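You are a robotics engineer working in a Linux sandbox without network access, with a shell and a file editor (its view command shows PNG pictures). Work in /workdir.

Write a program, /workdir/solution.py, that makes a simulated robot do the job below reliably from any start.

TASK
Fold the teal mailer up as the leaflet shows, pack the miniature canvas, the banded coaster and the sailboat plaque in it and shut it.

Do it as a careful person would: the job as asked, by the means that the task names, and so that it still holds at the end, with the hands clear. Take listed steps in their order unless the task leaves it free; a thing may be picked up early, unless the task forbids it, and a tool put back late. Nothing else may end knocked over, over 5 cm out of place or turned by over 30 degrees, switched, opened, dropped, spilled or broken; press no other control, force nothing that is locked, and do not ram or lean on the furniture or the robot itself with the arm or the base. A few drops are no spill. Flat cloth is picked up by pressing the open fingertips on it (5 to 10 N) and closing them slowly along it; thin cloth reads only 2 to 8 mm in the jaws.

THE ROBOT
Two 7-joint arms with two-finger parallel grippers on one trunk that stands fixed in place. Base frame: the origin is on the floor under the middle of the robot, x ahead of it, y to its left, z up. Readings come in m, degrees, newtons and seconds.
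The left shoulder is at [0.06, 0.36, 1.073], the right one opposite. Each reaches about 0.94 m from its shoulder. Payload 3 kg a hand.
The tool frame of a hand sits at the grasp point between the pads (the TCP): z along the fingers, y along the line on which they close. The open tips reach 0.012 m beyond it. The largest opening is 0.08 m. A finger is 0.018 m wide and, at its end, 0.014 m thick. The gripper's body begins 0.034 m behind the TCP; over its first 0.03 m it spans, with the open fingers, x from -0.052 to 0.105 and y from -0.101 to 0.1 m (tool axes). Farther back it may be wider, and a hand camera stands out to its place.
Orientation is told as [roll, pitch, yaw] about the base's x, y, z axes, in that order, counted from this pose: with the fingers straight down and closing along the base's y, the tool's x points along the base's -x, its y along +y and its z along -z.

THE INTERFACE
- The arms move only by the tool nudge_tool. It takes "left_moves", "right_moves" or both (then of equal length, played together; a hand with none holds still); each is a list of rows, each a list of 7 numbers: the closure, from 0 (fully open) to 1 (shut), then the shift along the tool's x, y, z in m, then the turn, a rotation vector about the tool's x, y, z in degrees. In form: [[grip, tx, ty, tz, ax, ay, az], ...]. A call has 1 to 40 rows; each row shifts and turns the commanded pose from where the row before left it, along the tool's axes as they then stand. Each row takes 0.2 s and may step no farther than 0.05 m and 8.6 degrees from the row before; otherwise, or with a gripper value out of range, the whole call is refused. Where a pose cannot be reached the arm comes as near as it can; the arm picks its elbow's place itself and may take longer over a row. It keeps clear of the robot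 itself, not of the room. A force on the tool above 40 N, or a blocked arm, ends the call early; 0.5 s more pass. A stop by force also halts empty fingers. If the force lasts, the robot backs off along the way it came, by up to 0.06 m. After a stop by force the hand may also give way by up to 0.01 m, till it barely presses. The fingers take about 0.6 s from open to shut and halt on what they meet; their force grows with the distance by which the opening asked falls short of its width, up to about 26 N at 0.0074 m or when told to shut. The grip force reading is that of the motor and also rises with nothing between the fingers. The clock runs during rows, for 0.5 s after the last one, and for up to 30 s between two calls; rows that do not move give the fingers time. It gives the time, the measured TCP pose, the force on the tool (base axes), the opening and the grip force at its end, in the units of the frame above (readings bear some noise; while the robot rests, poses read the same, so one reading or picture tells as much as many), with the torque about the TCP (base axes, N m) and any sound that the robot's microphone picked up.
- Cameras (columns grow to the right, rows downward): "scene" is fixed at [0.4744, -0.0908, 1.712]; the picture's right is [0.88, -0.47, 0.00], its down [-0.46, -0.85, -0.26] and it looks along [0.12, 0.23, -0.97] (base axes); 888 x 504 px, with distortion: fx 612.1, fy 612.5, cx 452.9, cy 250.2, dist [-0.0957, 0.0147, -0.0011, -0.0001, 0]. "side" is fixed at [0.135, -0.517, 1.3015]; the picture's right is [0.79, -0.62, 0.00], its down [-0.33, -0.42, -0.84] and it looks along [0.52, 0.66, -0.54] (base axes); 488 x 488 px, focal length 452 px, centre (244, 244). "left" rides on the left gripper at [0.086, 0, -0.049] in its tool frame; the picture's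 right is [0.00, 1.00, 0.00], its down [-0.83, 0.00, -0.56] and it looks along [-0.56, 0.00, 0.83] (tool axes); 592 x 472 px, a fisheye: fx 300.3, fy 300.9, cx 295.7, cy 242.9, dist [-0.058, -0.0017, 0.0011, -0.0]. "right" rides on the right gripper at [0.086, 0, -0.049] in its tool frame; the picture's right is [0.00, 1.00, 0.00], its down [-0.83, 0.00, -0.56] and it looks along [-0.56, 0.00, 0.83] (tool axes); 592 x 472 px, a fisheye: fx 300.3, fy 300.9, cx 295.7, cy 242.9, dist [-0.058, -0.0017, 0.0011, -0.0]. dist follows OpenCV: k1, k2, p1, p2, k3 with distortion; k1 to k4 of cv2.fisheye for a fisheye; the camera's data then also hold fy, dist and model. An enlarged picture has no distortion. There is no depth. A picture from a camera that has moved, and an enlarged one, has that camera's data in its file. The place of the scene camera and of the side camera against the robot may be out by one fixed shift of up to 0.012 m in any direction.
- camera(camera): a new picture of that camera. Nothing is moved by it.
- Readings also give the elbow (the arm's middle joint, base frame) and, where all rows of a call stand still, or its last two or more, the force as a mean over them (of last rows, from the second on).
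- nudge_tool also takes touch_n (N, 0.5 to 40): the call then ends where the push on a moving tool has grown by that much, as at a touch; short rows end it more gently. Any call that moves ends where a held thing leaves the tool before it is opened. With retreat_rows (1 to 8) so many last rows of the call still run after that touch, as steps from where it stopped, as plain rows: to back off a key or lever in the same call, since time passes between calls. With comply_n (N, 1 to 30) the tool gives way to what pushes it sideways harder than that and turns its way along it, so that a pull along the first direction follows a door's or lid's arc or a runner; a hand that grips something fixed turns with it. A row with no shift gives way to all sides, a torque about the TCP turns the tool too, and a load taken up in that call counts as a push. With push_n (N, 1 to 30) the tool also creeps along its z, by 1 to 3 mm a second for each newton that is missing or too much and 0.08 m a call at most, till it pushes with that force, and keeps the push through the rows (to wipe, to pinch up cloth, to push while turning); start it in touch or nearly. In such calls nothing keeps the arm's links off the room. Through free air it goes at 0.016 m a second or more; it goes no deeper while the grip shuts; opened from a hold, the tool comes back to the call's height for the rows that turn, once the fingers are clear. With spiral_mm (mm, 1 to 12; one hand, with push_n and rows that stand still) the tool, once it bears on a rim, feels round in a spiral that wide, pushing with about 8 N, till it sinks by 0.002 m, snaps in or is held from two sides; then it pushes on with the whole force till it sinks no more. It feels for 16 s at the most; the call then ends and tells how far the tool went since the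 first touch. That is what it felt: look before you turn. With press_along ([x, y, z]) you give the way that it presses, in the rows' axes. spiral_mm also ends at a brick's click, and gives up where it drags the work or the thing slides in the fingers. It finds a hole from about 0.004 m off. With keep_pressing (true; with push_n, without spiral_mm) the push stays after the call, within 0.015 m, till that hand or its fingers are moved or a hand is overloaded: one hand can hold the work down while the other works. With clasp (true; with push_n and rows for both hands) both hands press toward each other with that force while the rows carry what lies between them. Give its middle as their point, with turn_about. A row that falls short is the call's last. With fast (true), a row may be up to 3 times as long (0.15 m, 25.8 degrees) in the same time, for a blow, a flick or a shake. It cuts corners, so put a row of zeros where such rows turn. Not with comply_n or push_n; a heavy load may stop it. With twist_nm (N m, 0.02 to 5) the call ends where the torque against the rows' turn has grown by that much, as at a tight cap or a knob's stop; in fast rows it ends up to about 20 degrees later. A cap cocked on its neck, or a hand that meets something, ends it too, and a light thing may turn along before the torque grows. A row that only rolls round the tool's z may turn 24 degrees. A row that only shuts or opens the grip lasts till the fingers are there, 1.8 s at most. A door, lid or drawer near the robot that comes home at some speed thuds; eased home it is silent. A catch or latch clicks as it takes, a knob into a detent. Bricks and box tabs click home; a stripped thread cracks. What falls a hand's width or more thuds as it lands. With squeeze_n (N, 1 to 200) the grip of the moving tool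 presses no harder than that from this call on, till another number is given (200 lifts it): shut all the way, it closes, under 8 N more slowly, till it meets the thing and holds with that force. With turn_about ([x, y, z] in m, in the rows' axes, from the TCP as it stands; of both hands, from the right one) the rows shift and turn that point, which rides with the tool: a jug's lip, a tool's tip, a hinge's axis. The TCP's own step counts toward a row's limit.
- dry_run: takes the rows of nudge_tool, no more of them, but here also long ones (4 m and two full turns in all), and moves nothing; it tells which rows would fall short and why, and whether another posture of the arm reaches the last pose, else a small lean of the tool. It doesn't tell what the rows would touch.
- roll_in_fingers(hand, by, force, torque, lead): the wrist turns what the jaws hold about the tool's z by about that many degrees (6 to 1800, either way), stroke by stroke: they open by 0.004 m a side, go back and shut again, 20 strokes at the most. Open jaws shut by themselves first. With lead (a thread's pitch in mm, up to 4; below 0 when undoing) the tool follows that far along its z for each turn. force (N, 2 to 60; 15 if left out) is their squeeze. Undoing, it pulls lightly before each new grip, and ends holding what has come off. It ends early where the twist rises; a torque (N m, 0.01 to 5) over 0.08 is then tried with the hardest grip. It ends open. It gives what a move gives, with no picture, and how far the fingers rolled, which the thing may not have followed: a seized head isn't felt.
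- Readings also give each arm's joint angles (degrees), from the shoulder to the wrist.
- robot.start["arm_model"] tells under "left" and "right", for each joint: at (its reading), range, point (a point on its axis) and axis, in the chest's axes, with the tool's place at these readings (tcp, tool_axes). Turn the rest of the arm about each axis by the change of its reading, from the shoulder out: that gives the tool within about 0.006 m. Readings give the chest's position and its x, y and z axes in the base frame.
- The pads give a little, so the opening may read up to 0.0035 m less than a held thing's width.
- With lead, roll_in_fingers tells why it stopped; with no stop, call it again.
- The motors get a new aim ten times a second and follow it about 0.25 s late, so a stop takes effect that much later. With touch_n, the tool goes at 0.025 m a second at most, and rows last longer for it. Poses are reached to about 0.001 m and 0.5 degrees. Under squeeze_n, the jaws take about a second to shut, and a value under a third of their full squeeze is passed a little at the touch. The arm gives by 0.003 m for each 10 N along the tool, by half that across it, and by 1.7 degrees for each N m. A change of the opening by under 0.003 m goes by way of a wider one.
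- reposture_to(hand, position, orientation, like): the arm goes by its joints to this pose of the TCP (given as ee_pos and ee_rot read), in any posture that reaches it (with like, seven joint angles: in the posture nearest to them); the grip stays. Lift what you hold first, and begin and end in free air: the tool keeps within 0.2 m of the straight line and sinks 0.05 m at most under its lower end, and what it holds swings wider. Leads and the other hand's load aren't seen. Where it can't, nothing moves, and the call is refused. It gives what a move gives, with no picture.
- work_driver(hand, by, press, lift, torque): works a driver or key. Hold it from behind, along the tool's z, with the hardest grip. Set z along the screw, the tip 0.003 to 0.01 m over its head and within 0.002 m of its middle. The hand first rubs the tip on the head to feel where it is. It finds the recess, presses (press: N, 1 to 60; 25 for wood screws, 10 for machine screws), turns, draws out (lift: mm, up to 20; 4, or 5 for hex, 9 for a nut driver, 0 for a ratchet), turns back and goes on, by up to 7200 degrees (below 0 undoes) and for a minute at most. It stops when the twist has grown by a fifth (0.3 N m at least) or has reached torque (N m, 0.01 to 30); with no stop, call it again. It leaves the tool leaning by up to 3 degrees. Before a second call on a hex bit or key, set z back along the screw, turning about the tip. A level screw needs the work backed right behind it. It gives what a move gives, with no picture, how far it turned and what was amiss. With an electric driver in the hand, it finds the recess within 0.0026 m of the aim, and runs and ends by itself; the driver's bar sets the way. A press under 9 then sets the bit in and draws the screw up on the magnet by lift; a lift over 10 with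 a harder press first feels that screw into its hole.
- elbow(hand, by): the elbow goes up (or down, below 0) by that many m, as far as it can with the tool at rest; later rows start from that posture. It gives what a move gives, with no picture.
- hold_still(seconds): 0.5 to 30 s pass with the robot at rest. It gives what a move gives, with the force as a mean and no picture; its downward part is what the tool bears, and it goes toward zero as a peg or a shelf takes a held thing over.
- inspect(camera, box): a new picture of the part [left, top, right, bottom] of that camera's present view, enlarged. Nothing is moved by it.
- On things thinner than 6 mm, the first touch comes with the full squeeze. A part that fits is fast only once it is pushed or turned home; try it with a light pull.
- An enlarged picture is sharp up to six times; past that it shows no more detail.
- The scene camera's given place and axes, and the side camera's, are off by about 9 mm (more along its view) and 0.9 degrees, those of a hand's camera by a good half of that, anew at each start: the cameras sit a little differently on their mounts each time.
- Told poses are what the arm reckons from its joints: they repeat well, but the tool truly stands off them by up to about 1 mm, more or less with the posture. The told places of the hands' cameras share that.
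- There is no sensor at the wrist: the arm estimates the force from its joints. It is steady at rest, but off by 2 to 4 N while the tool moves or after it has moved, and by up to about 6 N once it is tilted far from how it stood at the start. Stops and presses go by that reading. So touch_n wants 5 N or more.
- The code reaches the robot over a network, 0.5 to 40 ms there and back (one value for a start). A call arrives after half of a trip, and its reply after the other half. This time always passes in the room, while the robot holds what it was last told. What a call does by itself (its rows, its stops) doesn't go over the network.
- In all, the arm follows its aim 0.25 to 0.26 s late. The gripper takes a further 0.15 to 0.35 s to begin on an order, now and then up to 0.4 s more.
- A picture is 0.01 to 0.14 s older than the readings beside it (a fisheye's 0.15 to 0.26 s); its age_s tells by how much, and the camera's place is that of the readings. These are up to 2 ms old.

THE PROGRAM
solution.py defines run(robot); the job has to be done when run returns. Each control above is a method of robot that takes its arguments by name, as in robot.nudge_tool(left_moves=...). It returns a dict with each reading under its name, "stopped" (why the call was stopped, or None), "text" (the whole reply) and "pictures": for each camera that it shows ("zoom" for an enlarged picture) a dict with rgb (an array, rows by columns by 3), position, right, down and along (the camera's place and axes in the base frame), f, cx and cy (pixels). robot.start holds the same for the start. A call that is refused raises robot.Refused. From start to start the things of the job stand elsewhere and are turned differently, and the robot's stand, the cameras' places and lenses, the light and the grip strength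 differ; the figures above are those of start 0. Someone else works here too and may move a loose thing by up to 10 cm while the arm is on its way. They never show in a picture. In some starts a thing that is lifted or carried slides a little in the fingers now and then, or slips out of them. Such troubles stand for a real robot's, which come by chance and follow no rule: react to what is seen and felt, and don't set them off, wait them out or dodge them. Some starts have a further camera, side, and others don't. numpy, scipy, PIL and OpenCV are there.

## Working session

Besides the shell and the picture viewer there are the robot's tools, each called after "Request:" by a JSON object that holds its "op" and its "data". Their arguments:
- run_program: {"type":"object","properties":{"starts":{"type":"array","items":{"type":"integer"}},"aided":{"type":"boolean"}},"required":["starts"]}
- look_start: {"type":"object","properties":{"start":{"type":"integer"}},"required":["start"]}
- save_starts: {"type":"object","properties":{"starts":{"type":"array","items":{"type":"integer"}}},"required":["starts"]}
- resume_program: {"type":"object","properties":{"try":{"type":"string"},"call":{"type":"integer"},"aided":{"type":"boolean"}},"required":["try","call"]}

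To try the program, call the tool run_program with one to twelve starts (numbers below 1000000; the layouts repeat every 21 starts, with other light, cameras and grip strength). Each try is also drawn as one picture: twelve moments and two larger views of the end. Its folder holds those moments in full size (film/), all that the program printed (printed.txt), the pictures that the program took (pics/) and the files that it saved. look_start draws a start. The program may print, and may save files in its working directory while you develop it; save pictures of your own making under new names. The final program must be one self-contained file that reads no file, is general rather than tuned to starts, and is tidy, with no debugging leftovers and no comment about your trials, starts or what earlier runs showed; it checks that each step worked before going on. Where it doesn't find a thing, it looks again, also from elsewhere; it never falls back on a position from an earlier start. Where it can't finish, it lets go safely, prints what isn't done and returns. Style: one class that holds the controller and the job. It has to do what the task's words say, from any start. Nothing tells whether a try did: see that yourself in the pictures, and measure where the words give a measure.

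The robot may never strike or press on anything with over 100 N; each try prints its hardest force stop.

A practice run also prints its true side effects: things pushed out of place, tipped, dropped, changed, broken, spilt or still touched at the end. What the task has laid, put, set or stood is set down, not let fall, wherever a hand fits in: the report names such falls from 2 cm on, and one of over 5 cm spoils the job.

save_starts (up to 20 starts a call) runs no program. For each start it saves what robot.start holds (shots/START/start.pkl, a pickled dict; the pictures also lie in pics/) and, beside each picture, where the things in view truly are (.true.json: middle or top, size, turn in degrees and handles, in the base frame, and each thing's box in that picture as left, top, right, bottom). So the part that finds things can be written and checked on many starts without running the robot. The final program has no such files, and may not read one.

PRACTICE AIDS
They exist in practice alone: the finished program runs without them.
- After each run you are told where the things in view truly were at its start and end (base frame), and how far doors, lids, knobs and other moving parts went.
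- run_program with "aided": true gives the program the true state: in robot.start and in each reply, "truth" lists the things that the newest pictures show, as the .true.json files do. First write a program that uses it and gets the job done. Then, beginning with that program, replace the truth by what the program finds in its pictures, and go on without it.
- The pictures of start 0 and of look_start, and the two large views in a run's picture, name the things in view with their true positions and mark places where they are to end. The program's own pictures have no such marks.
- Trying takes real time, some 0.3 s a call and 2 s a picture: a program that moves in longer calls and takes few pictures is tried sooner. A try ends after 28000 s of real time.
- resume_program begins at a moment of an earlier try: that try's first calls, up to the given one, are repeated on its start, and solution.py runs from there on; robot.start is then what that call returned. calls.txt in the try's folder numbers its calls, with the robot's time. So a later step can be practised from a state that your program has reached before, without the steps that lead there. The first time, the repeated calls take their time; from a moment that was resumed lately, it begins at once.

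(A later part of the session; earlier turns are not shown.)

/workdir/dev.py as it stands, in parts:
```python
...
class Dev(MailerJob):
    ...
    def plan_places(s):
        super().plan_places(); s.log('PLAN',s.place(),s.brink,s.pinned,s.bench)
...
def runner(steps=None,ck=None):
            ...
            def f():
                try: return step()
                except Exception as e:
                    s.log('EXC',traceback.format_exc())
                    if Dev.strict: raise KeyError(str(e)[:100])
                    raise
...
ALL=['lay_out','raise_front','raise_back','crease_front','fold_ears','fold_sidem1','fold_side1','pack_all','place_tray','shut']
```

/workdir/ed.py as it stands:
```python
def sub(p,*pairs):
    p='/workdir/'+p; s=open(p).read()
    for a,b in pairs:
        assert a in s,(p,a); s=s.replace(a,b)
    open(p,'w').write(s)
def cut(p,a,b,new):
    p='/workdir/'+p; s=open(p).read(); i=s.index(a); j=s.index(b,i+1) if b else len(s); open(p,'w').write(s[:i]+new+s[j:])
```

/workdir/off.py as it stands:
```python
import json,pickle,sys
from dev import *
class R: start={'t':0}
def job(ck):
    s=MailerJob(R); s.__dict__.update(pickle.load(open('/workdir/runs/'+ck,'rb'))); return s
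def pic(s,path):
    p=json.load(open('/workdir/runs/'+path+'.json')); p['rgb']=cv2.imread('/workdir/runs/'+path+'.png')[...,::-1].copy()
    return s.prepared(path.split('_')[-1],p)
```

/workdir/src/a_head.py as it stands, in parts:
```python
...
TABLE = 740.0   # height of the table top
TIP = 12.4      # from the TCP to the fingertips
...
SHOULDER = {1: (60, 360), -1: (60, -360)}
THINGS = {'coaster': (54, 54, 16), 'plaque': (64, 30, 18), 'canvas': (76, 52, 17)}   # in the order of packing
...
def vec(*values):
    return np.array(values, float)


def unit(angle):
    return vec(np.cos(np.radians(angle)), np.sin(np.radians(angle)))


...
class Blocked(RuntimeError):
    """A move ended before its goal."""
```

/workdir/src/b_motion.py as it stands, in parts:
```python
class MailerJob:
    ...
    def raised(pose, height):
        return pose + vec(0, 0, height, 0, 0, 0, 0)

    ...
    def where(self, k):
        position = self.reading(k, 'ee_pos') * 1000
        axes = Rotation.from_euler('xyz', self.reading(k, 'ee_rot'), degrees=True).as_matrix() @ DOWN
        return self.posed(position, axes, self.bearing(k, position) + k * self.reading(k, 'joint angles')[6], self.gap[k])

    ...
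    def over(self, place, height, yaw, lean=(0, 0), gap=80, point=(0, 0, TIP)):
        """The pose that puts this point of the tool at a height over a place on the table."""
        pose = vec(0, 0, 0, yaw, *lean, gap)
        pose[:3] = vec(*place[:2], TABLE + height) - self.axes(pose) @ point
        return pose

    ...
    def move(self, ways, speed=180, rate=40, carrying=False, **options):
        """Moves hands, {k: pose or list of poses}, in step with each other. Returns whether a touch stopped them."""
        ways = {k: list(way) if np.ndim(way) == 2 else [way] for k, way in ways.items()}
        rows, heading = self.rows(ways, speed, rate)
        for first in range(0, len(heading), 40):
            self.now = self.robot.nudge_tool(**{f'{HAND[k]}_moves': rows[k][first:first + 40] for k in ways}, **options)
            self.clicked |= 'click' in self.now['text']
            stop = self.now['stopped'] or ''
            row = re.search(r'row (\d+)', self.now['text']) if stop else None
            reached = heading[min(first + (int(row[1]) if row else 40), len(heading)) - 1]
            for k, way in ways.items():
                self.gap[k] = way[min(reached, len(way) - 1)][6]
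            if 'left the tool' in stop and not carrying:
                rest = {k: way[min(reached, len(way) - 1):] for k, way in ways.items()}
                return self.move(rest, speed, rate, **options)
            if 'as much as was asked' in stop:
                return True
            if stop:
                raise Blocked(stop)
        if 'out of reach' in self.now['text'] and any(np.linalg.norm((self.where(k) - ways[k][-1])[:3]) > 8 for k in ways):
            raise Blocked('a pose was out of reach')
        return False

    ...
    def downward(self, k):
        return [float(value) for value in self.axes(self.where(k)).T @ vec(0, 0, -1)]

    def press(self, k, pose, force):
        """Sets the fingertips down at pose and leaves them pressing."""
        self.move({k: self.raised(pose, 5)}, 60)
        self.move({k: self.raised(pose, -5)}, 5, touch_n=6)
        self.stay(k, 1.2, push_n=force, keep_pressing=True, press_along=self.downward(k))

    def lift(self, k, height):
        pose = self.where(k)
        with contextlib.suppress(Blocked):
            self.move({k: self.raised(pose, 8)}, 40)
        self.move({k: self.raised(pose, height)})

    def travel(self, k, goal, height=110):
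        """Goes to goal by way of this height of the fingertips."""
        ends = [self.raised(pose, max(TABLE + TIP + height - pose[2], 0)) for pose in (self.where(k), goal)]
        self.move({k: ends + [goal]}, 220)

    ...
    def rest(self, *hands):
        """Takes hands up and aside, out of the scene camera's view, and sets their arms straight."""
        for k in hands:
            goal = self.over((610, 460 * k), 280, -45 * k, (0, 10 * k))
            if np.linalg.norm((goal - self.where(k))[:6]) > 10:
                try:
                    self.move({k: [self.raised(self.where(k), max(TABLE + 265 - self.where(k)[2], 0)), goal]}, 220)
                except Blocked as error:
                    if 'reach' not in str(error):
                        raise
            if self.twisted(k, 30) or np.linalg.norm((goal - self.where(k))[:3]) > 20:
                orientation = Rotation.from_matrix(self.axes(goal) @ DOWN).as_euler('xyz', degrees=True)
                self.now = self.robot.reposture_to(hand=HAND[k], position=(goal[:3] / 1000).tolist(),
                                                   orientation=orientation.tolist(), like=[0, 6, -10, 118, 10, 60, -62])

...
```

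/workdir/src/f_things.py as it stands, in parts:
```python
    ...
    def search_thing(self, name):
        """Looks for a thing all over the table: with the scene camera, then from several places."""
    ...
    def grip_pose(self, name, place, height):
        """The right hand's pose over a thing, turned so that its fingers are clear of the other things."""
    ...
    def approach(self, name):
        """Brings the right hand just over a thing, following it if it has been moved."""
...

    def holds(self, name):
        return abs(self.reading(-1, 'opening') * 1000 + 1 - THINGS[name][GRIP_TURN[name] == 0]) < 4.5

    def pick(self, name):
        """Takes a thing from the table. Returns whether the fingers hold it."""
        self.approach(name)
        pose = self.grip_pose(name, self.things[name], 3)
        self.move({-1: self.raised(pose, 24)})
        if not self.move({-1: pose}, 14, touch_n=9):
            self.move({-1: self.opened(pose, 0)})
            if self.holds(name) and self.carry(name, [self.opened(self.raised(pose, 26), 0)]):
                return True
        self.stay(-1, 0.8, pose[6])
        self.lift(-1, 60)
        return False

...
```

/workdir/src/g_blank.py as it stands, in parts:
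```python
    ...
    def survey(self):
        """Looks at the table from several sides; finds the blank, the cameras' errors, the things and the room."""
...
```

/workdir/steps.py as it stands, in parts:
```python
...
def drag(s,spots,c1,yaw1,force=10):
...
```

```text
truly, at the start (base frame, m): teal mailer middle [0.404, 0.127, 0.741], turned -103.0 degrees; miniature canvas middle [0.464, -0.141, 0.748], turned 70.0 degrees; teal mailer inside top [0.408, 0.126, 0.743], turned -103.0 degrees; banded coaster middle [0.562, -0.166, 0.748], turned -116.0 degrees; sailboat plaque middle [0.626, -0.084, 0.749], turned 150.0 degrees; teal mailer left back ear middle [0.513, 0.219, 0.741], turned to 0.0 degrees (shut 90.0, open 0.0); teal mailer left lid wing middle [0.594, 0.188, 0.741], turned to 0.0 degrees (shut 90.0, open 0.0); teal mailer left outer wall middle [0.433, 0.246, 0.741], turned to -0.0 degrees (shut 90.0, open 0.0); teal mailer back wall middle [0.488, 0.107, 0.741], turned to -0.0 degrees (shut 90.0, open 0.0); teal mailer left wall top middle [0.44, 0.278, 0.741], turned to 0.0 degrees (shut 90.0, open 0.0); teal mailer left inner wall middle [0.448, 0.308, 0.741], turned to 0.0 degrees (shut 90.0, open 0.0); teal mailer lid middle [0.569, 0.087, 0.741], turned to -0.0 degrees (shut 90.0, open 0.0); teal mailer left front ear middle [0.349, 0.258, 0.741], turned to -0.0 degrees (shut 90.0, open 0.0); teal mailer tuck flap middle [0.647, 0.069, 0.741], turned to -0.0 degrees (shut 90.0, open 0.0); teal mailer front wall middle [0.321, 0.147, 0.741], turned to 0.0 degrees (shut 90.0, open 0.0); teal mailer right back ear middle [0.459, -0.004, 0.741], turned to 0.0 degrees (shut 90.0, open 0.0)
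truly, at the end (base frame, m): teal mailer middle [0.491, 0.082, 0.741], turned -91.0 degrees; miniature canvas middle [0.492, 0.126, 0.751], turned -1.0 degrees; teal mailer inside top [0.495, 0.082, 0.743], turned -91.0 degrees; banded coaster middle [0.513, 0.049, 0.751], turned -120.0 degrees; sailboat plaque middle [0.469, 0.05, 0.752], turned 89.0 degrees; holed disc middle [0.535, 0.459, 0.75], turned -90.0 degrees; brush carousel leaflet middle [0.798, 0.612, 0.873], turned -90.0 degrees; cast iron foot middle [0.515, 0.612, 0.819], turned -90.0 degrees; spacer tube middle [0.37, 0.538, 0.787], turned -90.0 degrees; top knob middle [0.37, 0.464, 0.76], turned -90.0 degrees; teal mailer left wall top middle [0.492, 0.172, 0.8], turned to 88.8 degrees (shut 90.0, open 0.0); ball ring middle [0.37, 0.612, 0.76], turned -90.0 degrees; teal mailer left back ear middle [0.523, 0.171, 0.769], turned to 89.5 degrees (shut 90.0, open 0.0); teal mailer left outer wall middle [0.492, 0.175, 0.771], turned to 89.5 degrees (shut 90.0, open 0.0); peg board middle [0.37, 0.612, 0.753], turned -90.0 degrees; teal mailer left inner wall middle [0.492, 0.168, 0.771], turned to 90.5 degrees (shut 90.0, open 0.0)
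truly, parts that move: teal mailer left back ear turns from 90 (shut) to 0 (open) degrees: 0 at the start, -0.2 to 130.4 on the way, 89.5 at the end; teal mailer left lid wing turns from 90 (shut) to 0 (open) degrees: 0 at the start, -0.1 to 172 on the way, 93.7 at the end; teal mailer left outer wall turns from 90 (shut) to 0 (open) degrees: -0 at the start, -2 to 90.4 on the way, 89.5 at the end; teal mailer back wall turns from 90 (shut) to 0 (open) degrees: -0 at the start, -0 to 91.5 on the way, 91.2 at the end; teal mailer left wall top turns from 90 (shut) to 0 (open) degrees: 0 at the start, -0.6 to 94.1 on the way, 88.8 at the end; teal mailer left inner wall turns from 90 (shut) to 0 (open) degrees: 0 at the start, 0 to 103.6 on the way, 90.5 at the end; teal mailer lid turns from 90 (shut) to 0 (open) degrees: -0 at the start, -0 to 91.3 on the way, 91.2 at the end; teal mailer left front ear turns from 90 (shut) to 0 (open) degrees: -0 at the start, -4.6 to 134.5 on the way, 89.5 at the end
The mailer is folded, packed and shut.

start 128: the program ran to its end; ended at 738 s after 488 calls; force stops 0; side effects: none; picture: runs/134_start128/film.png
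truly, at the start (base frame, m): teal mailer middle [0.585, 0.11, 0.741], turned 23.0 degrees; miniature canvas middle [0.769, -0.124, 0.748], turned -76.0 degrees; teal mailer inside top [0.584, 0.114, 0.743], turned 23.0 degrees; banded coaster middle [0.613, -0.133, 0.748], turned 173.0 degrees; sailboat plaque middle [0.525, -0.132, 0.749], turned 41.0 degrees; teal mailer right lid wing middle [0.615, 0.307, 0.741], turned to 0.0 degrees (shut 90.0, open 0.0); teal mailer lid middle [0.52, 0.267, 0.741], turned to -0.0 degrees (shut 90.0, open 0.0); teal mailer back wall middle [0.552, 0.189, 0.741], turned to -0.0 degrees (shut 90.0, open 0.0); teal mailer right back ear middle [0.659, 0.232, 0.741], turned to 0.0 degrees (shut 90.0, open 0.0); teal mailer tuck flap middle [0.489, 0.341, 0.741], turned to -0.0 degrees (shut 90.0, open 0.0); teal mailer right outer wall middle [0.698, 0.157, 0.741], turned to -0.0 degrees (shut 90.0, open 0.0); teal mailer left lid wing middle [0.424, 0.228, 0.741], turned to 0.0 degrees (shut 90.0, open 0.0); teal mailer right wall top middle [0.728, 0.17, 0.741], turned to 0.0 degrees (shut 90.0, open 0.0); teal mailer left back ear middle [0.447, 0.144, 0.741], turned to 0.0 degrees (shut 90.0, open 0.0); teal mailer right inner wall middle [0.758, 0.182, 0.741], turned to 0.0 degrees (shut 90.0, open 0.0); holed disc middle [0.635, 0.459, 0.75], turned -90.0 degrees
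truly, at the end (base frame, m): teal mailer middle [0.49, 0.077, 0.741], turned -92.0 degrees; teal mailer inside top [0.494, 0.077, 0.743], turned -92.0 degrees; banded coaster middle [0.511, 0.035, 0.751], turned 169.0 degrees; sailboat plaque middle [0.463, 0.044, 0.752], turned 88.0 degrees; holed disc middle [0.635, 0.459, 0.75], turned -90.0 degrees; spacer tube middle [0.47, 0.538, 0.787], turned -90.0 degrees; top knob middle [0.47, 0.464, 0.76], turned -90.0 degrees; cast iron foot middle [0.615, 0.612, 0.819], turned -90.0 degrees; ball ring middle [0.47, 0.612, 0.76], turned -90.0 degrees; peg board middle [0.47, 0.612, 0.753], turned -90.0 degrees; brush carousel leaflet middle [0.898, 0.612, 0.873], turned -90.0 degrees; bearing washer middle [0.47, 0.686, 0.759], turned -90.0 degrees; teal mailer left wall top middle [0.493, 0.167, 0.8], turned to 88.3 degrees (shut 90.0, open 0.0); teal mailer left back ear middle [0.524, 0.166, 0.769], turned to 89.5 degrees (shut 90.0, open 0.0); teal mailer left outer wall middle [0.493, 0.171, 0.771], turned to 89.5 degrees (shut 90.0, open 0.0); teal mailer left inner wall middle [0.493, 0.164, 0.771], turned to 91.0 degrees (shut 90.0, open 0.0)
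truly, parts that move: teal mailer right lid wing turns from 90 (shut) to 0 (open) degrees: 0 at the start, -5.2 to 172 on the way, 103.2 at the end; teal mailer lid turns from 90 (shut) to 0 (open) degrees: -0 at the start, -0 to 91.4 on the way, 91.4 at the end; teal mailer back wall turns from 90 (shut) to 0 (open) degrees: -0 at the start, -0 to 91.5 on the way, 91.1 at the end; teal mailer right back ear turns from 90 (shut) to 0 (open) degrees: 0 at the start, 0 to 130.6 on the way, 89.5 at the end; teal mailer tuck flap turns from 90 (shut) to 0 (open) degrees: -0 at the start, -0 to 113.6 on the way, 88.1 at the end; teal mailer right outer wall turns from 90 (shut) to 0 (open) degrees: -0 at the start, -1.2 to 90.5 on the way, 89.6 at the end; teal mailer left lid wing turns from 90 (shut) to 0 (open) degrees: 0 at the start, 0 to 172 on the way, 92.6 at the end; teal mailer right wall top turns from 90 (shut) to 0 (open) degrees: 0 at the start, -0.5 to 80.8 on the way, 79.5 at the end
The mailer is folded, packed and shut.

start 130: the program ran to its end; ended at 664 s after 448 calls; force stops 0; side effects: none; picture: runs/134_start130/film.png
truly, at the start (base frame, m): teal mailer middle [0.405, 0.165, 0.741], turned -60.0 degrees; miniature canvas middle [0.628, 0.031, 0.748], turned 78.0 degrees; teal mailer inside top [0.408, 0.167, 0.743], turned -60.0 degrees; banded coaster middle [0.694, -0.065, 0.748], turned -171.0 degrees; sailboat plaque middle [0.433, -0.156, 0.749], turned 130.0 degrees; teal mailer left lid wing middle [0.501, 0.339, 0.741], turned to 0.0 degrees (shut 90.0, open 0.0); teal mailer left back ear middle [0.421, 0.306, 0.741], turned to 0.0 degrees (shut 90.0, open 0.0); teal mailer lid middle [0.552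, 0.249, 0.741], turned to -0.0 degrees (shut 90.0, open 0.0); teal mailer back wall middle [0.479, 0.208, 0.741], turned to -0.0 degrees (shut 90.0, open 0.0); teal mailer tuck flap middle [0.621, 0.289, 0.741], turned to -0.0 degrees (shut 90.0, open 0.0); teal mailer left outer wall middle [0.344, 0.271, 0.741], turned to -0.0 degrees (shut 90.0, open 0.0); teal mailer left wall top middle [0.328, 0.299, 0.741], turned to 0.0 degrees (shut 90.0, open 0.0); teal mailer right lid wing middle [0.604, 0.16, 0.741], turned to 0.0 degrees (shut 90.0, open 0.0); holed disc middle [0.535, 0.459, 0.75], turned -90.0 degrees; teal mailer left inner wall middle [0.312, 0.327, 0.741], turned to 0.0 degrees (shut 90.0, open 0.0); teal mailer right back ear middle [0.535, 0.107, 0.741], turned to 0.0 degrees (shut 90.0, open 0.0)
truly, at the end (base frame, m): teal mailer middle [0.486, 0.075, 0.741], turned -92.0 degrees; teal mailer inside top [0.49, 0.075, 0.743], turned -92.0 degrees; holed disc middle [0.535, 0.459, 0.75], turned -90.0 degrees; brush carousel leaflet middle [0.798, 0.612, 0.873], turned -90.0 degrees; cast iron foot middle [0.515, 0.612, 0.819], turned -90.0 degrees; spacer tube middle [0.37, 0.538, 0.787], turned -90.0 degrees; top knob middle [0.37, 0.464, 0.76], turned -90.0 degrees; teal mailer left wall top middle [0.488, 0.165, 0.8], turned to 86.9 degrees (shut 90.0, open 0.0); peg board middle [0.37, 0.612, 0.753], turned -90.0 degrees; teal mailer left back ear middle [0.52, 0.164, 0.769], turned to 89.5 degrees (shut 90.0, open 0.0); teal mailer left outer wall middle [0.488, 0.168, 0.771], turned to 89.5 degrees (shut 90.0, open 0.0); teal mailer left inner wall middle [0.488, 0.161, 0.771], turned to 92.4 degrees (shut 90.0, open 0.0); teal mailer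 left lid wing middle [0.489, 0.156, 0.776], turned to 92.5 degrees (shut 90.0, open 0.0); teal mailer left front ear middle [0.456, 0.166, 0.77], turned to 89.5 degrees (shut 90.0, open 0.0); drip pan middle [0.535, 0.765, 0.752], turned -90.0 degrees; bearing washer middle [0.37, 0.686, 0.759], turned -90.0 degrees
truly, parts that move: teal mailer left lid wing turns from 90 (shut) to 0 (open) degrees: 0 at the start, 0 to 172 on the way, 92.5 at the end; teal mailer left back ear turns from 90 (shut) to 0 (open) degrees: 0 at the start, -0.2 to 132.2 on the way, 89.5 at the end; teal mailer lid turns from 90 (shut) to 0 (open) degrees: -0 at the start, -0 to 91.9 on the way, 91.9 at the end; teal mailer back wall turns from 90 (shut) to 0 (open) degrees: -0 at the start, -0 to 91.5 on the way, 90.5 at the end; teal mailer tuck flap turns from 90 (shut) to 0 (open) degrees: -0 at the start, -0 to 115 on the way, 87.6 at the end; teal mailer left outer wall turns from 90 (shut) to 0 (open) degrees: -0 at the start, -1.2 to 90.4 on the way, 89.5 at the end; teal mailer left wall top turns from 90 (shut) to 0 (open) degrees: 0 at the start, -1.7 to 97.1 on the way, 86.9 at the end; teal mailer right lid wing turns from 90 (shut) to 0 (open) degrees: 0 at the start, -6.1 to 172 on the way, 103.2 at the end
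The mailer is folded, packed and shut.

start 131: the program ran to its end; ended at 646 s after 438 calls; force stops 0; side effects: none; picture: runs/134_start131/film.png
truly, at the start (base frame, m): teal mailer middle [0.668, 0.042, 0.741], turned -152.0 degrees; miniature canvas middle [0.689, -0.296, 0.748], turned 143.0 degrees; teal mailer inside top [0.67, 0.038, 0.743], turned -152.0 degrees; banded coaster middle [0.58, -0.223, 0.748], turned -61.0 degrees; sailboat plaque middle [0.435, -0.096, 0.749], turned 19.0 degrees; teal mailer front wall middle [0.628, 0.117, 0.741], turned to 0.0 degrees (shut 90.0, open 0.0); teal mailer right front ear middle [0.527, 0.061, 0.741], turned to -0.0 degrees (shut 90.0, open 0.0); teal mailer right outer wall middle [0.56, -0.016, 0.741], turned to -0.0 degrees (shut 90.0, open 0.0); teal mailer right wall top middle [0.532, -0.032, 0.741], turned to 0.0 degrees (shut 90.0, open 0.0); teal mailer right lid wing middle [0.658, -0.157, 0.741], turned to 0.0 degrees (shut 90.0, open 0.0); teal mailer left front ear middle [0.729, 0.17, 0.741], turned to -0.0 degrees (shut 90.0, open 0.0); teal mailer right inner wall middle [0.504, -0.047, 0.741], turned to 0.0 degrees (shut 90.0, open 0.0); teal mailer right back ear middle [0.607, -0.087, 0.741], turned to 0.0 degrees (shut 90.0, open 0.0); teal mailer left outer wall middle [0.776, 0.1, 0.741], turned to -0.0 degrees (shut 90.0, open 0.0); teal mailer back wall middle [0.709, -0.034, 0.741], turned to -0.0 degrees (shut 90.0, open 0.0); teal mailer left wall top middle [0.804, 0.115, 0.741], turned to 0.0 degrees (shut 90.0, open 0.0)
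truly, at the end (base frame, m): teal mailer middle [0.566, -0.007, 0.741], turned -92.0 degrees; miniature canvas middle [0.565, 0.031, 0.751], turned 179.0 degrees; teal mailer inside top [0.57, -0.008, 0.743], turned -92.0 degrees; banded coaster middle [0.585, -0.048, 0.751], turned -68.0 degrees; sailboat plaque middle [0.537, -0.04, 0.752], turned -92.0 degrees; top knob middle [0.873, 0.349, 0.76], turned -135.0 degrees; spacer tube middle [0.925, 0.401, 0.787], turned -135.0 degrees; teal mailer right wall top middle [0.563, -0.098, 0.8], turned to 80.2 degrees (shut 90.0, open 0.0); mailer leaflet middle [0.944, -0.266, 0.873], turned -133.0 degrees; teal mailer left wall top middle [0.57, 0.083, 0.8], turned to 86.9 degrees (shut 90.0, open 0.0); teal mailer right outer wall middle [0.563, -0.101, 0.771], turned to 89.6 degrees (shut 90.0, open 0.0); teal mailer right back ear middle [0.594, -0.099, 0.769], turned to 89.5 degrees (shut 90.0, open 0.0)
truly, parts that move: teal mailer front wall turns from 90 (shut) to 0 (open) degrees: 0 at the start, -37.5 to 143.5 on the way, 89 at the end; teal mailer right front ear turns from 90 (shut) to 0 (open) degrees: -0 at the start, -14.6 to 133.2 on the way, 89.5 at the end; teal mailer right outer wall turns from 90 (shut) to 0 (open) degrees: -0 at the start, -1.9 to 90.5 on the way, 89.6 at the end; teal mailer right wall top turns from 90 (shut) to 0 (open) degrees: 0 at the start, -0.7 to 82.5 on the way, 80.2 at the end; teal mailer right lid wing turns from 90 (shut) to 0 (open) degrees: 0 at the start, -4.5 to 172 on the way, 103.2 at the end; teal mailer left front ear turns from 90 (shut) to 0 (open) degrees: -0 at the start, -14.6 to 133.9 on the way, 89.5 at the end; teal mailer right inner wall turns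 from 90 (shut) to 0 (open) degrees: 0 at the start, -0.7 to 122.9 on the way, 99 at the end; teal mailer right back ear turns from 90 (shut) to 0 (open) degrees: 0 at the start, -0.4 to 133.5 on the way, 89.5 at the end
The mailer is folded, packed and shut.

start 132: the program ran to its end; ended at 663 s after 455 calls; force stops 0; side effects: none; picture: runs/134_start132/film.png
truly, at the start (base frame, m): teal mailer middle [0.556, 0.154, 0.741], turned -153.0 degrees; miniature canvas middle [0.71, -0.176, 0.748], turned -135.0 degrees; teal mailer inside top [0.558, 0.151, 0.743], turned -153.0 degrees; banded coaster middle [0.439, -0.198, 0.748], turned -29.0 degrees; sailboat plaque middle [0.554, -0.176, 0.749], turned 71.0 degrees; teal mailer left outer wall middle [0.665, 0.209, 0.741], turned to -0.0 degrees (shut 90.0, open 0.0); teal mailer left wall top middle [0.694, 0.224, 0.741], turned to 0.0 degrees (shut 90.0, open 0.0); teal mailer left back ear middle [0.696, 0.13, 0.741], turned to 0.0 degrees (shut 90.0, open 0.0); teal mailer left front ear middle [0.621, 0.281, 0.741], turned to -0.0 degrees (shut 90.0, open 0.0); teal mailer left inner wall middle [0.723, 0.238, 0.741], turned to 0.0 degrees (shut 90.0, open 0.0); teal mailer right lid wing middle [0.54, -0.045, 0.741], turned to 0.0 degrees (shut 90.0, open 0.0); teal mailer back wall middle [0.594, 0.078, 0.741], turned to -0.0 degrees (shut 90.0, open 0.0); teal mailer front wall middle [0.518, 0.23, 0.741], turned to 0.0 degrees (shut 90.0, open 0.0); teal mailer tuck flap middle [0.668, -0.069, 0.741], turned to -0.0 degrees (shut 90.0, open 0.0); teal mailer left lid wing middle [0.725, 0.048, 0.741], turned to 0.0 degrees (shut 90.0, open 0.0); teal mailer lid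 middle [0.632, 0.003, 0.741], turned to -0.0 degrees (shut 90.0, open 0.0)
truly, at the end (base frame, m): teal mailer middle [0.494, 0.078, 0.741], turned -92.0 degrees; miniature canvas middle [0.494, 0.116, 0.751], turned 179.0 degrees; teal mailer inside top [0.498, 0.078, 0.743], turned -92.0 degrees; banded coaster middle [0.518, 0.037, 0.751], turned -28.0 degrees; sailboat plaque middle [0.464, 0.047, 0.752], turned 87.0 degrees; holed disc middle [0.585, 0.409, 0.75], turned -90.0 degrees; cast iron foot middle [0.565, 0.562, 0.819], turned -90.0 degrees; spacer tube middle [0.42, 0.488, 0.787], turned -90.0 degrees; brush carousel leaflet middle [0.848, 0.562, 0.873], turned -90.0 degrees; top knob middle [0.42, 0.414, 0.76], turned -90.0 degrees; ball ring middle [0.42, 0.562, 0.76], turned -90.0 degrees; peg board middle [0.42, 0.562, 0.753], turned -90.0 degrees; bearing washer middle [0.42, 0.636, 0.759], turned -90.0 degrees; drip pan middle [0.585, 0.715, 0.752], turned -90.0 degrees; teal mailer left wall top middle [0.498, 0.168, 0.8], turned to 85.7 degrees (shut 90.0, open 0.0); teal mailer left back ear middle [0.529, 0.167, 0.769], turned to 89.5 degrees (shut 90.0, open 0.0)
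truly, parts that move: teal mailer left outer wall turns from 90 (shut) to 0 (open) degrees: -0 at the start, -1.8 to 90.4 on the way, 89.5 at the end; teal mailer left wall top turns from 90 (shut) to 0 (open) degrees: 0 at the start, -1.7 to 91 on the way, 85.7 at the end; teal mailer left back ear turns from 90 (shut) to 0 (open) degrees: 0 at the start, -0.2 to 134.5 on the way, 89.5 at the end; teal mailer left front ear turns from 90 (shut) to 0 (open) degrees: -0 at the start, -14.3 to 132.5 on the way, 89.5 at the end; teal mailer left inner wall turns from 90 (shut) to 0 (open) degrees: 0 at the start, -1.4 to 111.7 on the way, 93.6 at the end; teal mailer right lid wing turns from 90 (shut) to 0 (open) degrees: 0 at the start, -5.3 to 172 on the way, 103.2 at the end; teal mailer back wall turns from 90 (shut) to 0 (open) degrees: -0 at the start, -0 to 91.5 on the way, 91.2 at the end; teal mailer front wall turns from 90 (shut) to 0 (open) degrees: 0 at the start, -36.8 to 143.3 on the way, 89.2 at the end
The mailer is folded, packed and shut.

start 144: the program ran to its end; ended at 702 s after 486 calls; force stops 0; side effects: none; picture: runs/134_start144/film.png
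truly, at the start (base frame, m): teal mailer middle [0.602, 0.091, 0.741], turned -128.0 degrees; miniature canvas middle [0.639, -0.168, 0.748], turned -139.0 degrees; teal mailer inside top [0.605, 0.088, 0.743], turned -128.0 degrees; banded coaster middle [0.552, -0.208, 0.748], turned -58.0 degrees; sailboat plaque middle [0.426, 0.029, 0.749], turned -66.0 degrees; teal mailer front wall middle [0.535, 0.143, 0.741], turned to 0.0 degrees (shut 90.0, open 0.0); teal mailer left front ear middle [0.607, 0.233, 0.741], turned to -0.0 degrees (shut 90.0, open 0.0); teal mailer left outer wall middle [0.678, 0.187, 0.741], turned to -0.0 degrees (shut 90.0, open 0.0); teal mailer right inner wall middle [0.487, -0.056, 0.741], turned to 0.0 degrees (shut 90.0, open 0.0); teal mailer right front ear middle [0.465, 0.052, 0.741], turned to -0.0 degrees (shut 90.0, open 0.0); teal mailer left wall top middle [0.698, 0.212, 0.741], turned to 0.0 degrees (shut 90.0, open 0.0); teal mailer right wall top middle [0.507, -0.031, 0.741], turned to 0.0 degrees (shut 90.0, open 0.0); teal mailer back wall middle [0.67, 0.038, 0.741], turned to -0.0 degrees (shut 90.0, open 0.0); teal mailer right outer wall middle [0.527, -0.006, 0.741], turned to -0.0 degrees (shut 90.0, open 0.0); teal mailer left inner wall middle [0.718, 0.237, 0.741], turned to 0.0 degrees (shut 90.0, open 0.0); teal mailer left back ear middle [0.739, 0.129, 0.741], turned to 0.0 degrees (shut 90.0, open 0.0)
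truly, at the end (base frame, m): teal mailer middle [0.529, 0.041, 0.741], turned -92.0 degrees; miniature canvas middle [0.534, 0.081, 0.751], turned 178.0 degrees; teal mailer inside top [0.533, 0.041, 0.743], turned -92.0 degrees; banded coaster middle [0.553, 0.001, 0.751], turned -67.0 degrees; sailboat plaque middle [0.503, 0.011, 0.752], turned -93.0 degrees; top knob middle [0.837, 0.384, 0.76], turned -135.0 degrees; teal mailer left wall top middle [0.531, 0.132, 0.8], turned to 87.9 degrees (shut 90.0, open 0.0); teal mailer left back ear middle [0.563, 0.131, 0.769], turned to 89.5 degrees (shut 90.0, open 0.0); teal mailer left outer wall middle [0.531, 0.135, 0.771], turned to 89.5 degrees (shut 90.0, open 0.0); teal mailer left inner wall middle [0.531, 0.128, 0.771], turned to 91.4 degrees (shut 90.0, open 0.0); teal mailer left lid wing middle [0.533, 0.122, 0.776], turned to 92.8 degrees (shut 90.0, open 0.0); teal mailer left front ear middle [0.499, 0.132, 0.77], turned to 89.5 degrees (shut 90.0, open 0.0); peg board middle [0.942, 0.489, 0.753], turned -135.0 degrees; mailer leaflet middle [0.906, -0.198, 0.873], turned -135.0 degrees
truly, parts that move: teal mailer front wall turns from 90 (shut) to 0 (open) degrees: 0 at the start, -36.8 to 145.2 on the way, 88.4 at the end; teal mailer left front ear turns from 90 (shut) to 0 (open) degrees: -0 at the start, -19.1 to 133.7 on the way, 89.5 at the end; teal mailer left outer wall turns from 90 (shut) to 0 (open) degrees: -0 at the start, -2 to 90.4 on the way, 89.5 at the end; teal mailer right inner wall turns from 90 (shut) to 0 (open) degrees: 0 at the start, -0.1 to 123.7 on the way, 98.5 at the end; teal mailer right front ear turns from 90 (shut) to 0 (open) degrees: -0 at the start, -19.1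 to 133.9 on the way, 89.5 at the end; teal mailer left wall top turns from 90 (shut) to 0 (open) degrees: 0 at the start, -0.5 to 94.5 on the way, 87.9 at the end; teal mailer right wall top turns from 90 (shut) to 0 (open) degrees: 0 at the start, -0.6 to 82.4 on the way, 80.6 at the end; teal mailer back wall turns from 90 (shut) to 0 (open) degrees: -0 at the start, -0 to 91.5 on the way, 89.5 at the end
The mailer is folded, packed and shut.
```

```bash
cd /workdir; python3 - <<'E'
from ed import sub
sub('src/f_things.py',
('''    def holds(self, name):''','''    def drag(self, name):
        """Slides a thing that lies too far or too near to be gripped, under the fingertips of the leaning right hand."""
        self.search_thing(name)
        place = self.things[name]
        bearing, distance = self.bearing(-1, place), np.linalg.norm(place[:2] - SHOULDER[-1])
        yaw, length = (bearing + 180, distance - 720) if distance > 550 else (bearing, 400 - distance)
        pose = self.over(place, THINGS[name][2], yaw, 28 * unit(yaw), 0, (-9, 0, TIP))
        self.travel(-1, self.raised(pose, 25), 130)
        self.press(-1, pose, 7)
        shift = max(length, 40) * unit(yaw)
        self.move({-1: self.where(-1) + vec(*shift, 0, 0, 0, 0, 0)}, 40, push_n=7, press_along=self.downward(-1))
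        self.lift(-1, 120)
        place[:2] += shift

    def holds(self, name):'''),
('''        self.approach(name)
        pose = self.grip_pose(name, self.things[name], 3)
        self.move({-1: self.raised(pose, 24)})
''','''        try:
            self.approach(name)
            pose = self.grip_pose(name, self.things[name], 3)
            self.move({-1: self.raised(pose, 24)})
        except OutOfReach:
            self.drag(name)
            return False
'''))
sub('src/a_head.py',
('''    """A move ended before its goal."""
''','''    """A move ended before its goal."""


class OutOfReach(Blocked):
    """The arm could not take up a pose."""
'''))
sub('src/b_motion.py',
("raise Blocked('a pose was out of reach')","raise OutOfReach('a pose was out of reach')"),
('''                try:
                    self.move({k: [self.raised(self.where(k), max(TABLE + 265 - self.where(k)[2], 0)), goal]}, 220)
                except Blocked as error:
                    if 'reach' not in str(error):
                        raise
''','''                with contextlib.suppress(OutOfReach):
                    self.move({k: [self.raised(self.where(k), max(TABLE + 265 - self.where(k)[2], 0)), goal]}, 220)
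'''),
("            if stop:\n                raise Blocked(stop)","            if stop:\n                raise (OutOfReach if 'reach' in stop else Blocked)(stop)"))
E
grep -h -o "stopped[^|]*reach[^|]*" runs/*/log.txt | cut -c1-100 | sort | uniq -c | sort -rn | head -5
cat > fake.py <<'E'
from off import *
import glob
class Fake(MailerJob):
    def __init__(s,run):
        super().__init__(R); s.files=[f[14:-4] for f in sorted(glob.glob(f'/workdir/runs/{run}/pics/*.png')) if '000_' not in f]
    def snap(s,*c): return [pic(s,s.files.pop(0)) for _ in c]
    def move(s,*a,**k): pass
    def rest(s,*a): pass
s=Fake(sys.argv[1]); s.survey(); s.plan_places(); print(s.things,s.bench)
pickle.dump({k:v for k,v in s.__dict__.items() if k not in('robot','now','files')},open('/workdir/runs/fake.pkl','wb'))
E
python3 fake.py 134_start126
cat > solution.py <<'E'
import sys,pickle; sys.path.insert(0,'/workdir'); import dev
from dev import vec
def prep(s):
    s.__dict__.update(pickle.load(open('/workdir/runs/fake.pkl','rb')))
    s.state.update(x=539,y=149,yaw=0,front=89,back=85,lid=4)
    for k in (1,-1): s.state.update({('outer',k):90,('rim',k):84,('inner',k):96,('front ear',k):90,('back ear',k):90})
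    del s.things['coaster'],s.things['plaque']
dev.Dev.prep=prep
run=dev.runner(['prep()']+dev.ALL[7:],'')
E
tail -1 runs/134_start126/calls.txt
```

```text
{'coaster': array([ 529. , -142.5,    0. ]), 'plaque': array([677.5654, -87.2234, 262.    ]), 'canvas': array([ 780.8106, -110.5784,  316.    ])} [560. 120.   0.]
383 579.3 s nudge_tool
```

Request:
{"op": "resume_program", "data": {"try": "134_start126", "call": 383, "aided": true}}

```text
start 126: the program ran to its end; ended at 751 s after 122 calls; force stops 0; side effects: none; picture: runs/135_start126/film.png
truly, at the start (base frame, m): teal mailer middle [0.53, 0.16, 0.741], turned -85.0 degrees; miniature canvas middle [0.781, -0.11, 0.748], turned -43.0 degrees; teal mailer inside top [0.534, 0.16, 0.743], turned -85.0 degrees; banded coaster middle [0.53, -0.142, 0.748], turned 116.0 degrees; sailboat plaque middle [0.678, -0.086, 0.749], turned -98.0 degrees; teal mailer right inner wall middle [0.546, -0.026, 0.741], turned to 0.0 degrees (shut 90.0, open 0.0); teal mailer right wall top middle [0.543, 0.006, 0.741], turned to 0.0 degrees (shut 90.0, open 0.0); teal mailer left back ear middle [0.604, 0.282, 0.741], turned to 0.0 degrees (shut 90.0, open 0.0); teal mailer back wall middle [0.616, 0.167, 0.741], turned to -0.0 degrees (shut 90.0, open 0.0); teal mailer right front ear middle [0.456, 0.039, 0.741], turned to -0.0 degrees (shut 90.0, open 0.0); teal mailer right outer wall middle [0.54, 0.038, 0.741], turned to -0.0 degrees (shut 90.0, open 0.0); teal mailer left lid wing middle [0.691, 0.277, 0.741], turned to 0.0 degrees (shut 90.0, open 0.0); teal mailer lid middle [0.699, 0.174, 0.741], turned to -0.0 degrees (shut 90.0, open 0.0); teal mailer left outer wall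 middle [0.52, 0.282, 0.741], turned to -0.0 degrees (shut 90.0, open 0.0); teal mailer left wall top middle [0.517, 0.314, 0.741], turned to 0.0 degrees (shut 90.0, open 0.0); teal mailer tuck flap middle [0.779, 0.181, 0.741], turned to -0.0 degrees (shut 90.0, open 0.0)
truly, at the end (base frame, m): teal mailer middle [0.492, 0.09, 0.741], turned -91.0 degrees; miniature canvas middle [0.496, 0.126, 0.751], turned 1.0 degrees; teal mailer inside top [0.496, 0.09, 0.743], turned -91.0 degrees; banded coaster middle [0.517, 0.049, 0.751], turned 114.0 degrees; sailboat plaque middle [0.465, 0.058, 0.752], turned -91.0 degrees; holed disc middle [0.635, 0.459, 0.75], turned -90.0 degrees; spacer tube middle [0.47, 0.538, 0.787], turned -90.0 degrees; top knob middle [0.47, 0.464, 0.76], turned -90.0 degrees; cast iron foot middle [0.615, 0.612, 0.819], turned -90.0 degrees; ball ring middle [0.47, 0.612, 0.76], turned -90.0 degrees; peg board middle [0.47, 0.612, 0.753], turned -90.0 degrees; bearing washer middle [0.47, 0.686, 0.759], turned -90.0 degrees; brush carousel leaflet middle [0.899, 0.612, 0.873], turned -90.0 degrees; teal mailer left wall top middle [0.494, 0.18, 0.8], turned to 86.5 degrees (shut 90.0, open 0.0); teal mailer left back ear middle [0.526, 0.18, 0.769], turned to 89.5 degrees (shut 90.0, open 0.0); teal mailer left outer wall middle [0.494, 0.184, 0.771], turned to 89.5 degrees (shut 90.0, open 0.0)
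truly, parts that move: teal mailer right inner wall turns from 90 (shut) to 0 (open) degrees: 0 at the start, -0.1 to 124.1 on the way, 99.4 at the end; teal mailer right wall top turns from 90 (shut) to 0 (open) degrees: 0 at the start, -0.4 to 80.9 on the way, 79.7 at the end; teal mailer left back ear turns from 90 (shut) to 0 (open) degrees: 0 at the start, -0.1 to 132.2 on the way, 89.5 at the end; teal mailer back wall turns from 90 (shut) to 0 (open) degrees: -0 at the start, -0 to 91.5 on the way, 90.3 at the end; teal mailer right front ear turns from 90 (shut) to 0 (open) degrees: -0 at the start, -12.9 to 133.1 on the way, 89.5 at the end; teal mailer right outer wall turns from 90 (shut) to 0 (open) degrees: -0 at the start, -1.9 to 90.5 on the way, 89.6 at the end; teal mailer left lid wing turns from 90 (shut) to 0 (open) degrees: 0 at the start, -0.1 to 172 on the way, 93.4 at the end; teal mailer lid turns from 90 (shut) to 0 (open) degrees: -0 at the start, -0 to 92.2 on the way, 92.2 at the end
OK 751
```

```bash
cd /workdir; cut -c1-200 runs/135_start126/log.txt | head -48
```

```text
[580 #2] THING canvas [807.3164 -44.1464 318.    ] [ 0.3164 -0.1464 -1.    ]
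[584 #3]   travel<approach |R [ 259 -210 244] F[0 1 1] op69.9 q[22 65 1 26 0 88 60] right hand out of reach: row 12 (row 12: the arm is stretched; short by 0.02 m and 4.0 degrees)
[585 #4]   rest<search_thing |L [ 72 311 280] F[ 0 -1 0] op79.8 q[ -5 6 -9 117 12 60 -65]
[586 #5]   rest<search_thing |R [ 252 -228 255] F[0 0 0] op80.1 q[21 75 1 6 0 98 55] right hand out of reach: row 2 (row 2: joint 4 at its end (1 is at the shoulder); short by 0.021 m and 4.0 degrees)
[591 #10] THING canvas [807.1862 -44.0305 318.    ] [ 0.1862 -0.0305 -1.    ]
[600 #11]   travel<drag |R [ 274 -189 47] F[ 0 -1 0] op0.0 q[ 16 60 8 77 -17 16 -170]
[601 #12]   press<drag |R [ 276 -190 27] F[-1 -2 2] op0.0 q[ 16 63 7 75 -17 15 -169]
[604 #13]   press<drag |R [ 276 -190 21] F[ 0 -2 2] op0.0 q[ 16 64 8 74 -17 15 -169] stopped in row 11 (right hand): F changed by as much as was 
[605 #14]   stay<press |R [ 276 -190 21] F[-3 -3 8] op0.0 q[ 16 64 8 74 -17 15 -169]
[608 #15]   drag<pick |R [ 193 -225 21] F[3 0 7] op0.0 q[ 18 50 3 101 -21 0 -163]
[609 #16]   lift<drag |R [ 191 -226 24] F[ 0 -1 0] op0.0 q[ 18 50 3 102 -21 1 -163]
[610 #17]   lift<drag |R [ 193 -225 140] F[ 0 0 -1] op0.0 q[ 12 36 10 106 -21 11 -164]
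[618 #18]   travel<approach |R [ 185 -229 111] F[1 0 0] op69.9 q[ 41 47 -23 83 21 54 54]
[619 #20] THING canvas [724.1729 -78.4793 318.    ] [ 0.1729  0.5207 -1.    ]
[621 #21]   approach<pick |R [ 186 -227 33] F[ 0 0 -1] op69.9 q[ 39 55 -20 81 22 48 53]
[622 #23] THING canvas [725.2388 -78.7897 318.    ] [ 1.2388  0.2103 -1.    ]
[623 #24]   pick<pack |R [ 187 -228 28] F[0 0 0] op69.9 q[ 38 55 -20 81 22 48 53]
[625 #25]   pick<pack |R [ 187 -227 3] F[ 0 -1 1] op69.9 q[ 38 59 -19 79 23 47 53]
[626 #26]   pick<pack |R [ 186 -228 4] F[0 0 2] op51.2 q[ 38 58 -19 80 23 46 53]
[627 #27]   carry<pick |R [ 186 -228 28] F[ 2 -1 0] op51.2 q[ 38 56 -20 80 22 48 54]
[630 #28]   carry<stow |R [ -20 -190 31] F[ 1 -1 0] op51.2 q[ 48 32 -12 123 15 26 24]
[631 #32] FIT check_tray True x=539 y=149 yaw=0 Lo=87 Rt=84(+4) Ri=96(-3)
[634 #33]   carry<stow |R [ 0 37 72] F[ 0 -1 1] op51.2 q[ 58 50 -12 81 11 50 43]
[636 #34]   carry<stow |R [ 4 34 33] F[ 1 -1 0] op51.5 q[51 50 -4 89 20 33 33]
[636 #35]   carry<set_down |R [ 4 37 25] F[ 0 -1 0] op51.5 q[51 51 -4 88 20 33 32]
[639 #36]   carry<set_down |R [ 5 36 12] F[0 0 0] op51.5 q[50 53 -3 87 20 32 32] stopped in row 10 (right hand): F changed by as much as was 
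[641 #37]   stay<set_down |R [ 5 36 12] F[ 0 -1 0] op60.3 q[50 53 -3 87 20 32 32]
[642 #38]   stow<pack |R [ 4 30 78] F[1 0 0] op60.3 q[54 46 -8 87 14 43 39]
[644 #39]   in_tray<pack |R [ -5 0 126] F[2 0 0] op80.1 q[ 62 37 -16 98 6 41 46]
[644 #41] THING canvas [543.5 186.5   0. ] [ 0.5  0.5 -1. ]
[646 #44] FIT pack_all True x=539 y=150 yaw=0 Lt=84(-3) Li=96(+3) Rt=84(+4) Ri=96(-3)
[646 #44] CHECKPOINT pack_all 44 {'x': 539, 'y': 149, 'yaw': 0, 'F': 89, 'B': 85, 'Lt': 87, 'Li': 93, 'Ro': 90, 'Rt': 80, 'Ri': 99, 'lid': 4, 'wL': 0, 'wR': -1, 'tuck': 0}
[650 #45]   rest<shift_tray |R [ 70 -610 280] F[ 1 -1 0] op80.1 q[ 28 7 -43 117 18 61 -69]
[654 #47]   travel<shift_tray |L [-57 55 105] F[ 2 -1 1] op49.9 q[ 11 7 8 148 35 24 -103]
[656 #48]   pinch<take_wall |L [-57 54 36] F[ 1 -1 -1] op49.9 q[ 8 20 14 146 50 11 -117]
[657 #49]   pinch<take_wall |L [-58 55 35] F[ 0 -1 0] op2.9 q[ 8 20 14 146 50 11 -117]
[658 #50]   take_wall<shift_tray |L [-55 54 36] F[0 0 2] op2.9 q[ 10 20 11 145 45 15 -113]
[660 #51]   slide_by_wall<shift_tray |L [-57 56 36] F[1 2 0] op2.9 q[ 16 19 18 148 49 9 -105]
[662 #52]   let_go_wall<shift_tray |L [-62 127 113] F[ 0 -1 -2] op39.8 q[ 11 -1 15 158 44 18 -106]
[663 #53]   look<shift_tray |L [-30 181 190] F[-1 0 -2] op79.8 q[ 3 -11 9 153 27 38 -100]
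[664 #56] FIT shift_tray True x=491 y=69 yaw=0 F=89 Li=96(+3) eRF=87
[664 #56] CHECKPOINT place_tray 56 {'x': 490, 'y': 69, 'yaw': 0, 'F': 89, 'B': 85, 'Lo': 90, 'Lt': 87, 'Li': 93, 'eLF': 90, 'eLB': 89, 'lid': 4, 'wL': 0, 'tuck': 0}
[667 #57]   look<shut |L [-29 180 219] F[-1 -2 -1] op79.8 q[ 3 -15 9 152 25 43 -97] |R [ -31 -181 220] F[ 0 -2 -1] op80.1 q[ 23 -8 6 145 23 37 -80]
[668 #61] FIT shut True x=490 y=69 yaw=0 Li=96(+3) Rt=85(+5) Ri=96(-3) eRF=87(-3)
[671 #62]   both<bend_wings |L [ 64 105 126] F[ 2 -1 -2] op49.9 q[ 4 18 4 131 71 52 -138] |R [ 64 -105 125] F[-1 -3 -1] op49.9 q[ 17 23 7 124 80 44 -133]
[672 #63]   both<bend_wings |L [ 64 104 125] F[ 2 -1 -2] op2.6 q[ 4 19 4 131 71 52 -139] |R [ 64 -104 125] F[ 0 -2 -1] op2.6 q[ 18 23 7 124 80 43 -133]
[675 #64]   both<bend_wings |L [ 47 96 125] F[ 1 -1 -3] op2.6 q[ 14 11 8 140 146 21 -159] |R [ 47 -96 126] F[ 1 -1 2] op2.6 q[ 47 20 -11 125 163 14 -161]
[677 #65]   both<bend_wings |L [ 55 103 126] F[ 1 -2 -2] op2.6 q[ 7 13 7 140 99 36 -141] |R [ 55 -102 126] F[ 0 -1 0] op2.6 q[ 34 19 -2 130 113 30 -139]
```

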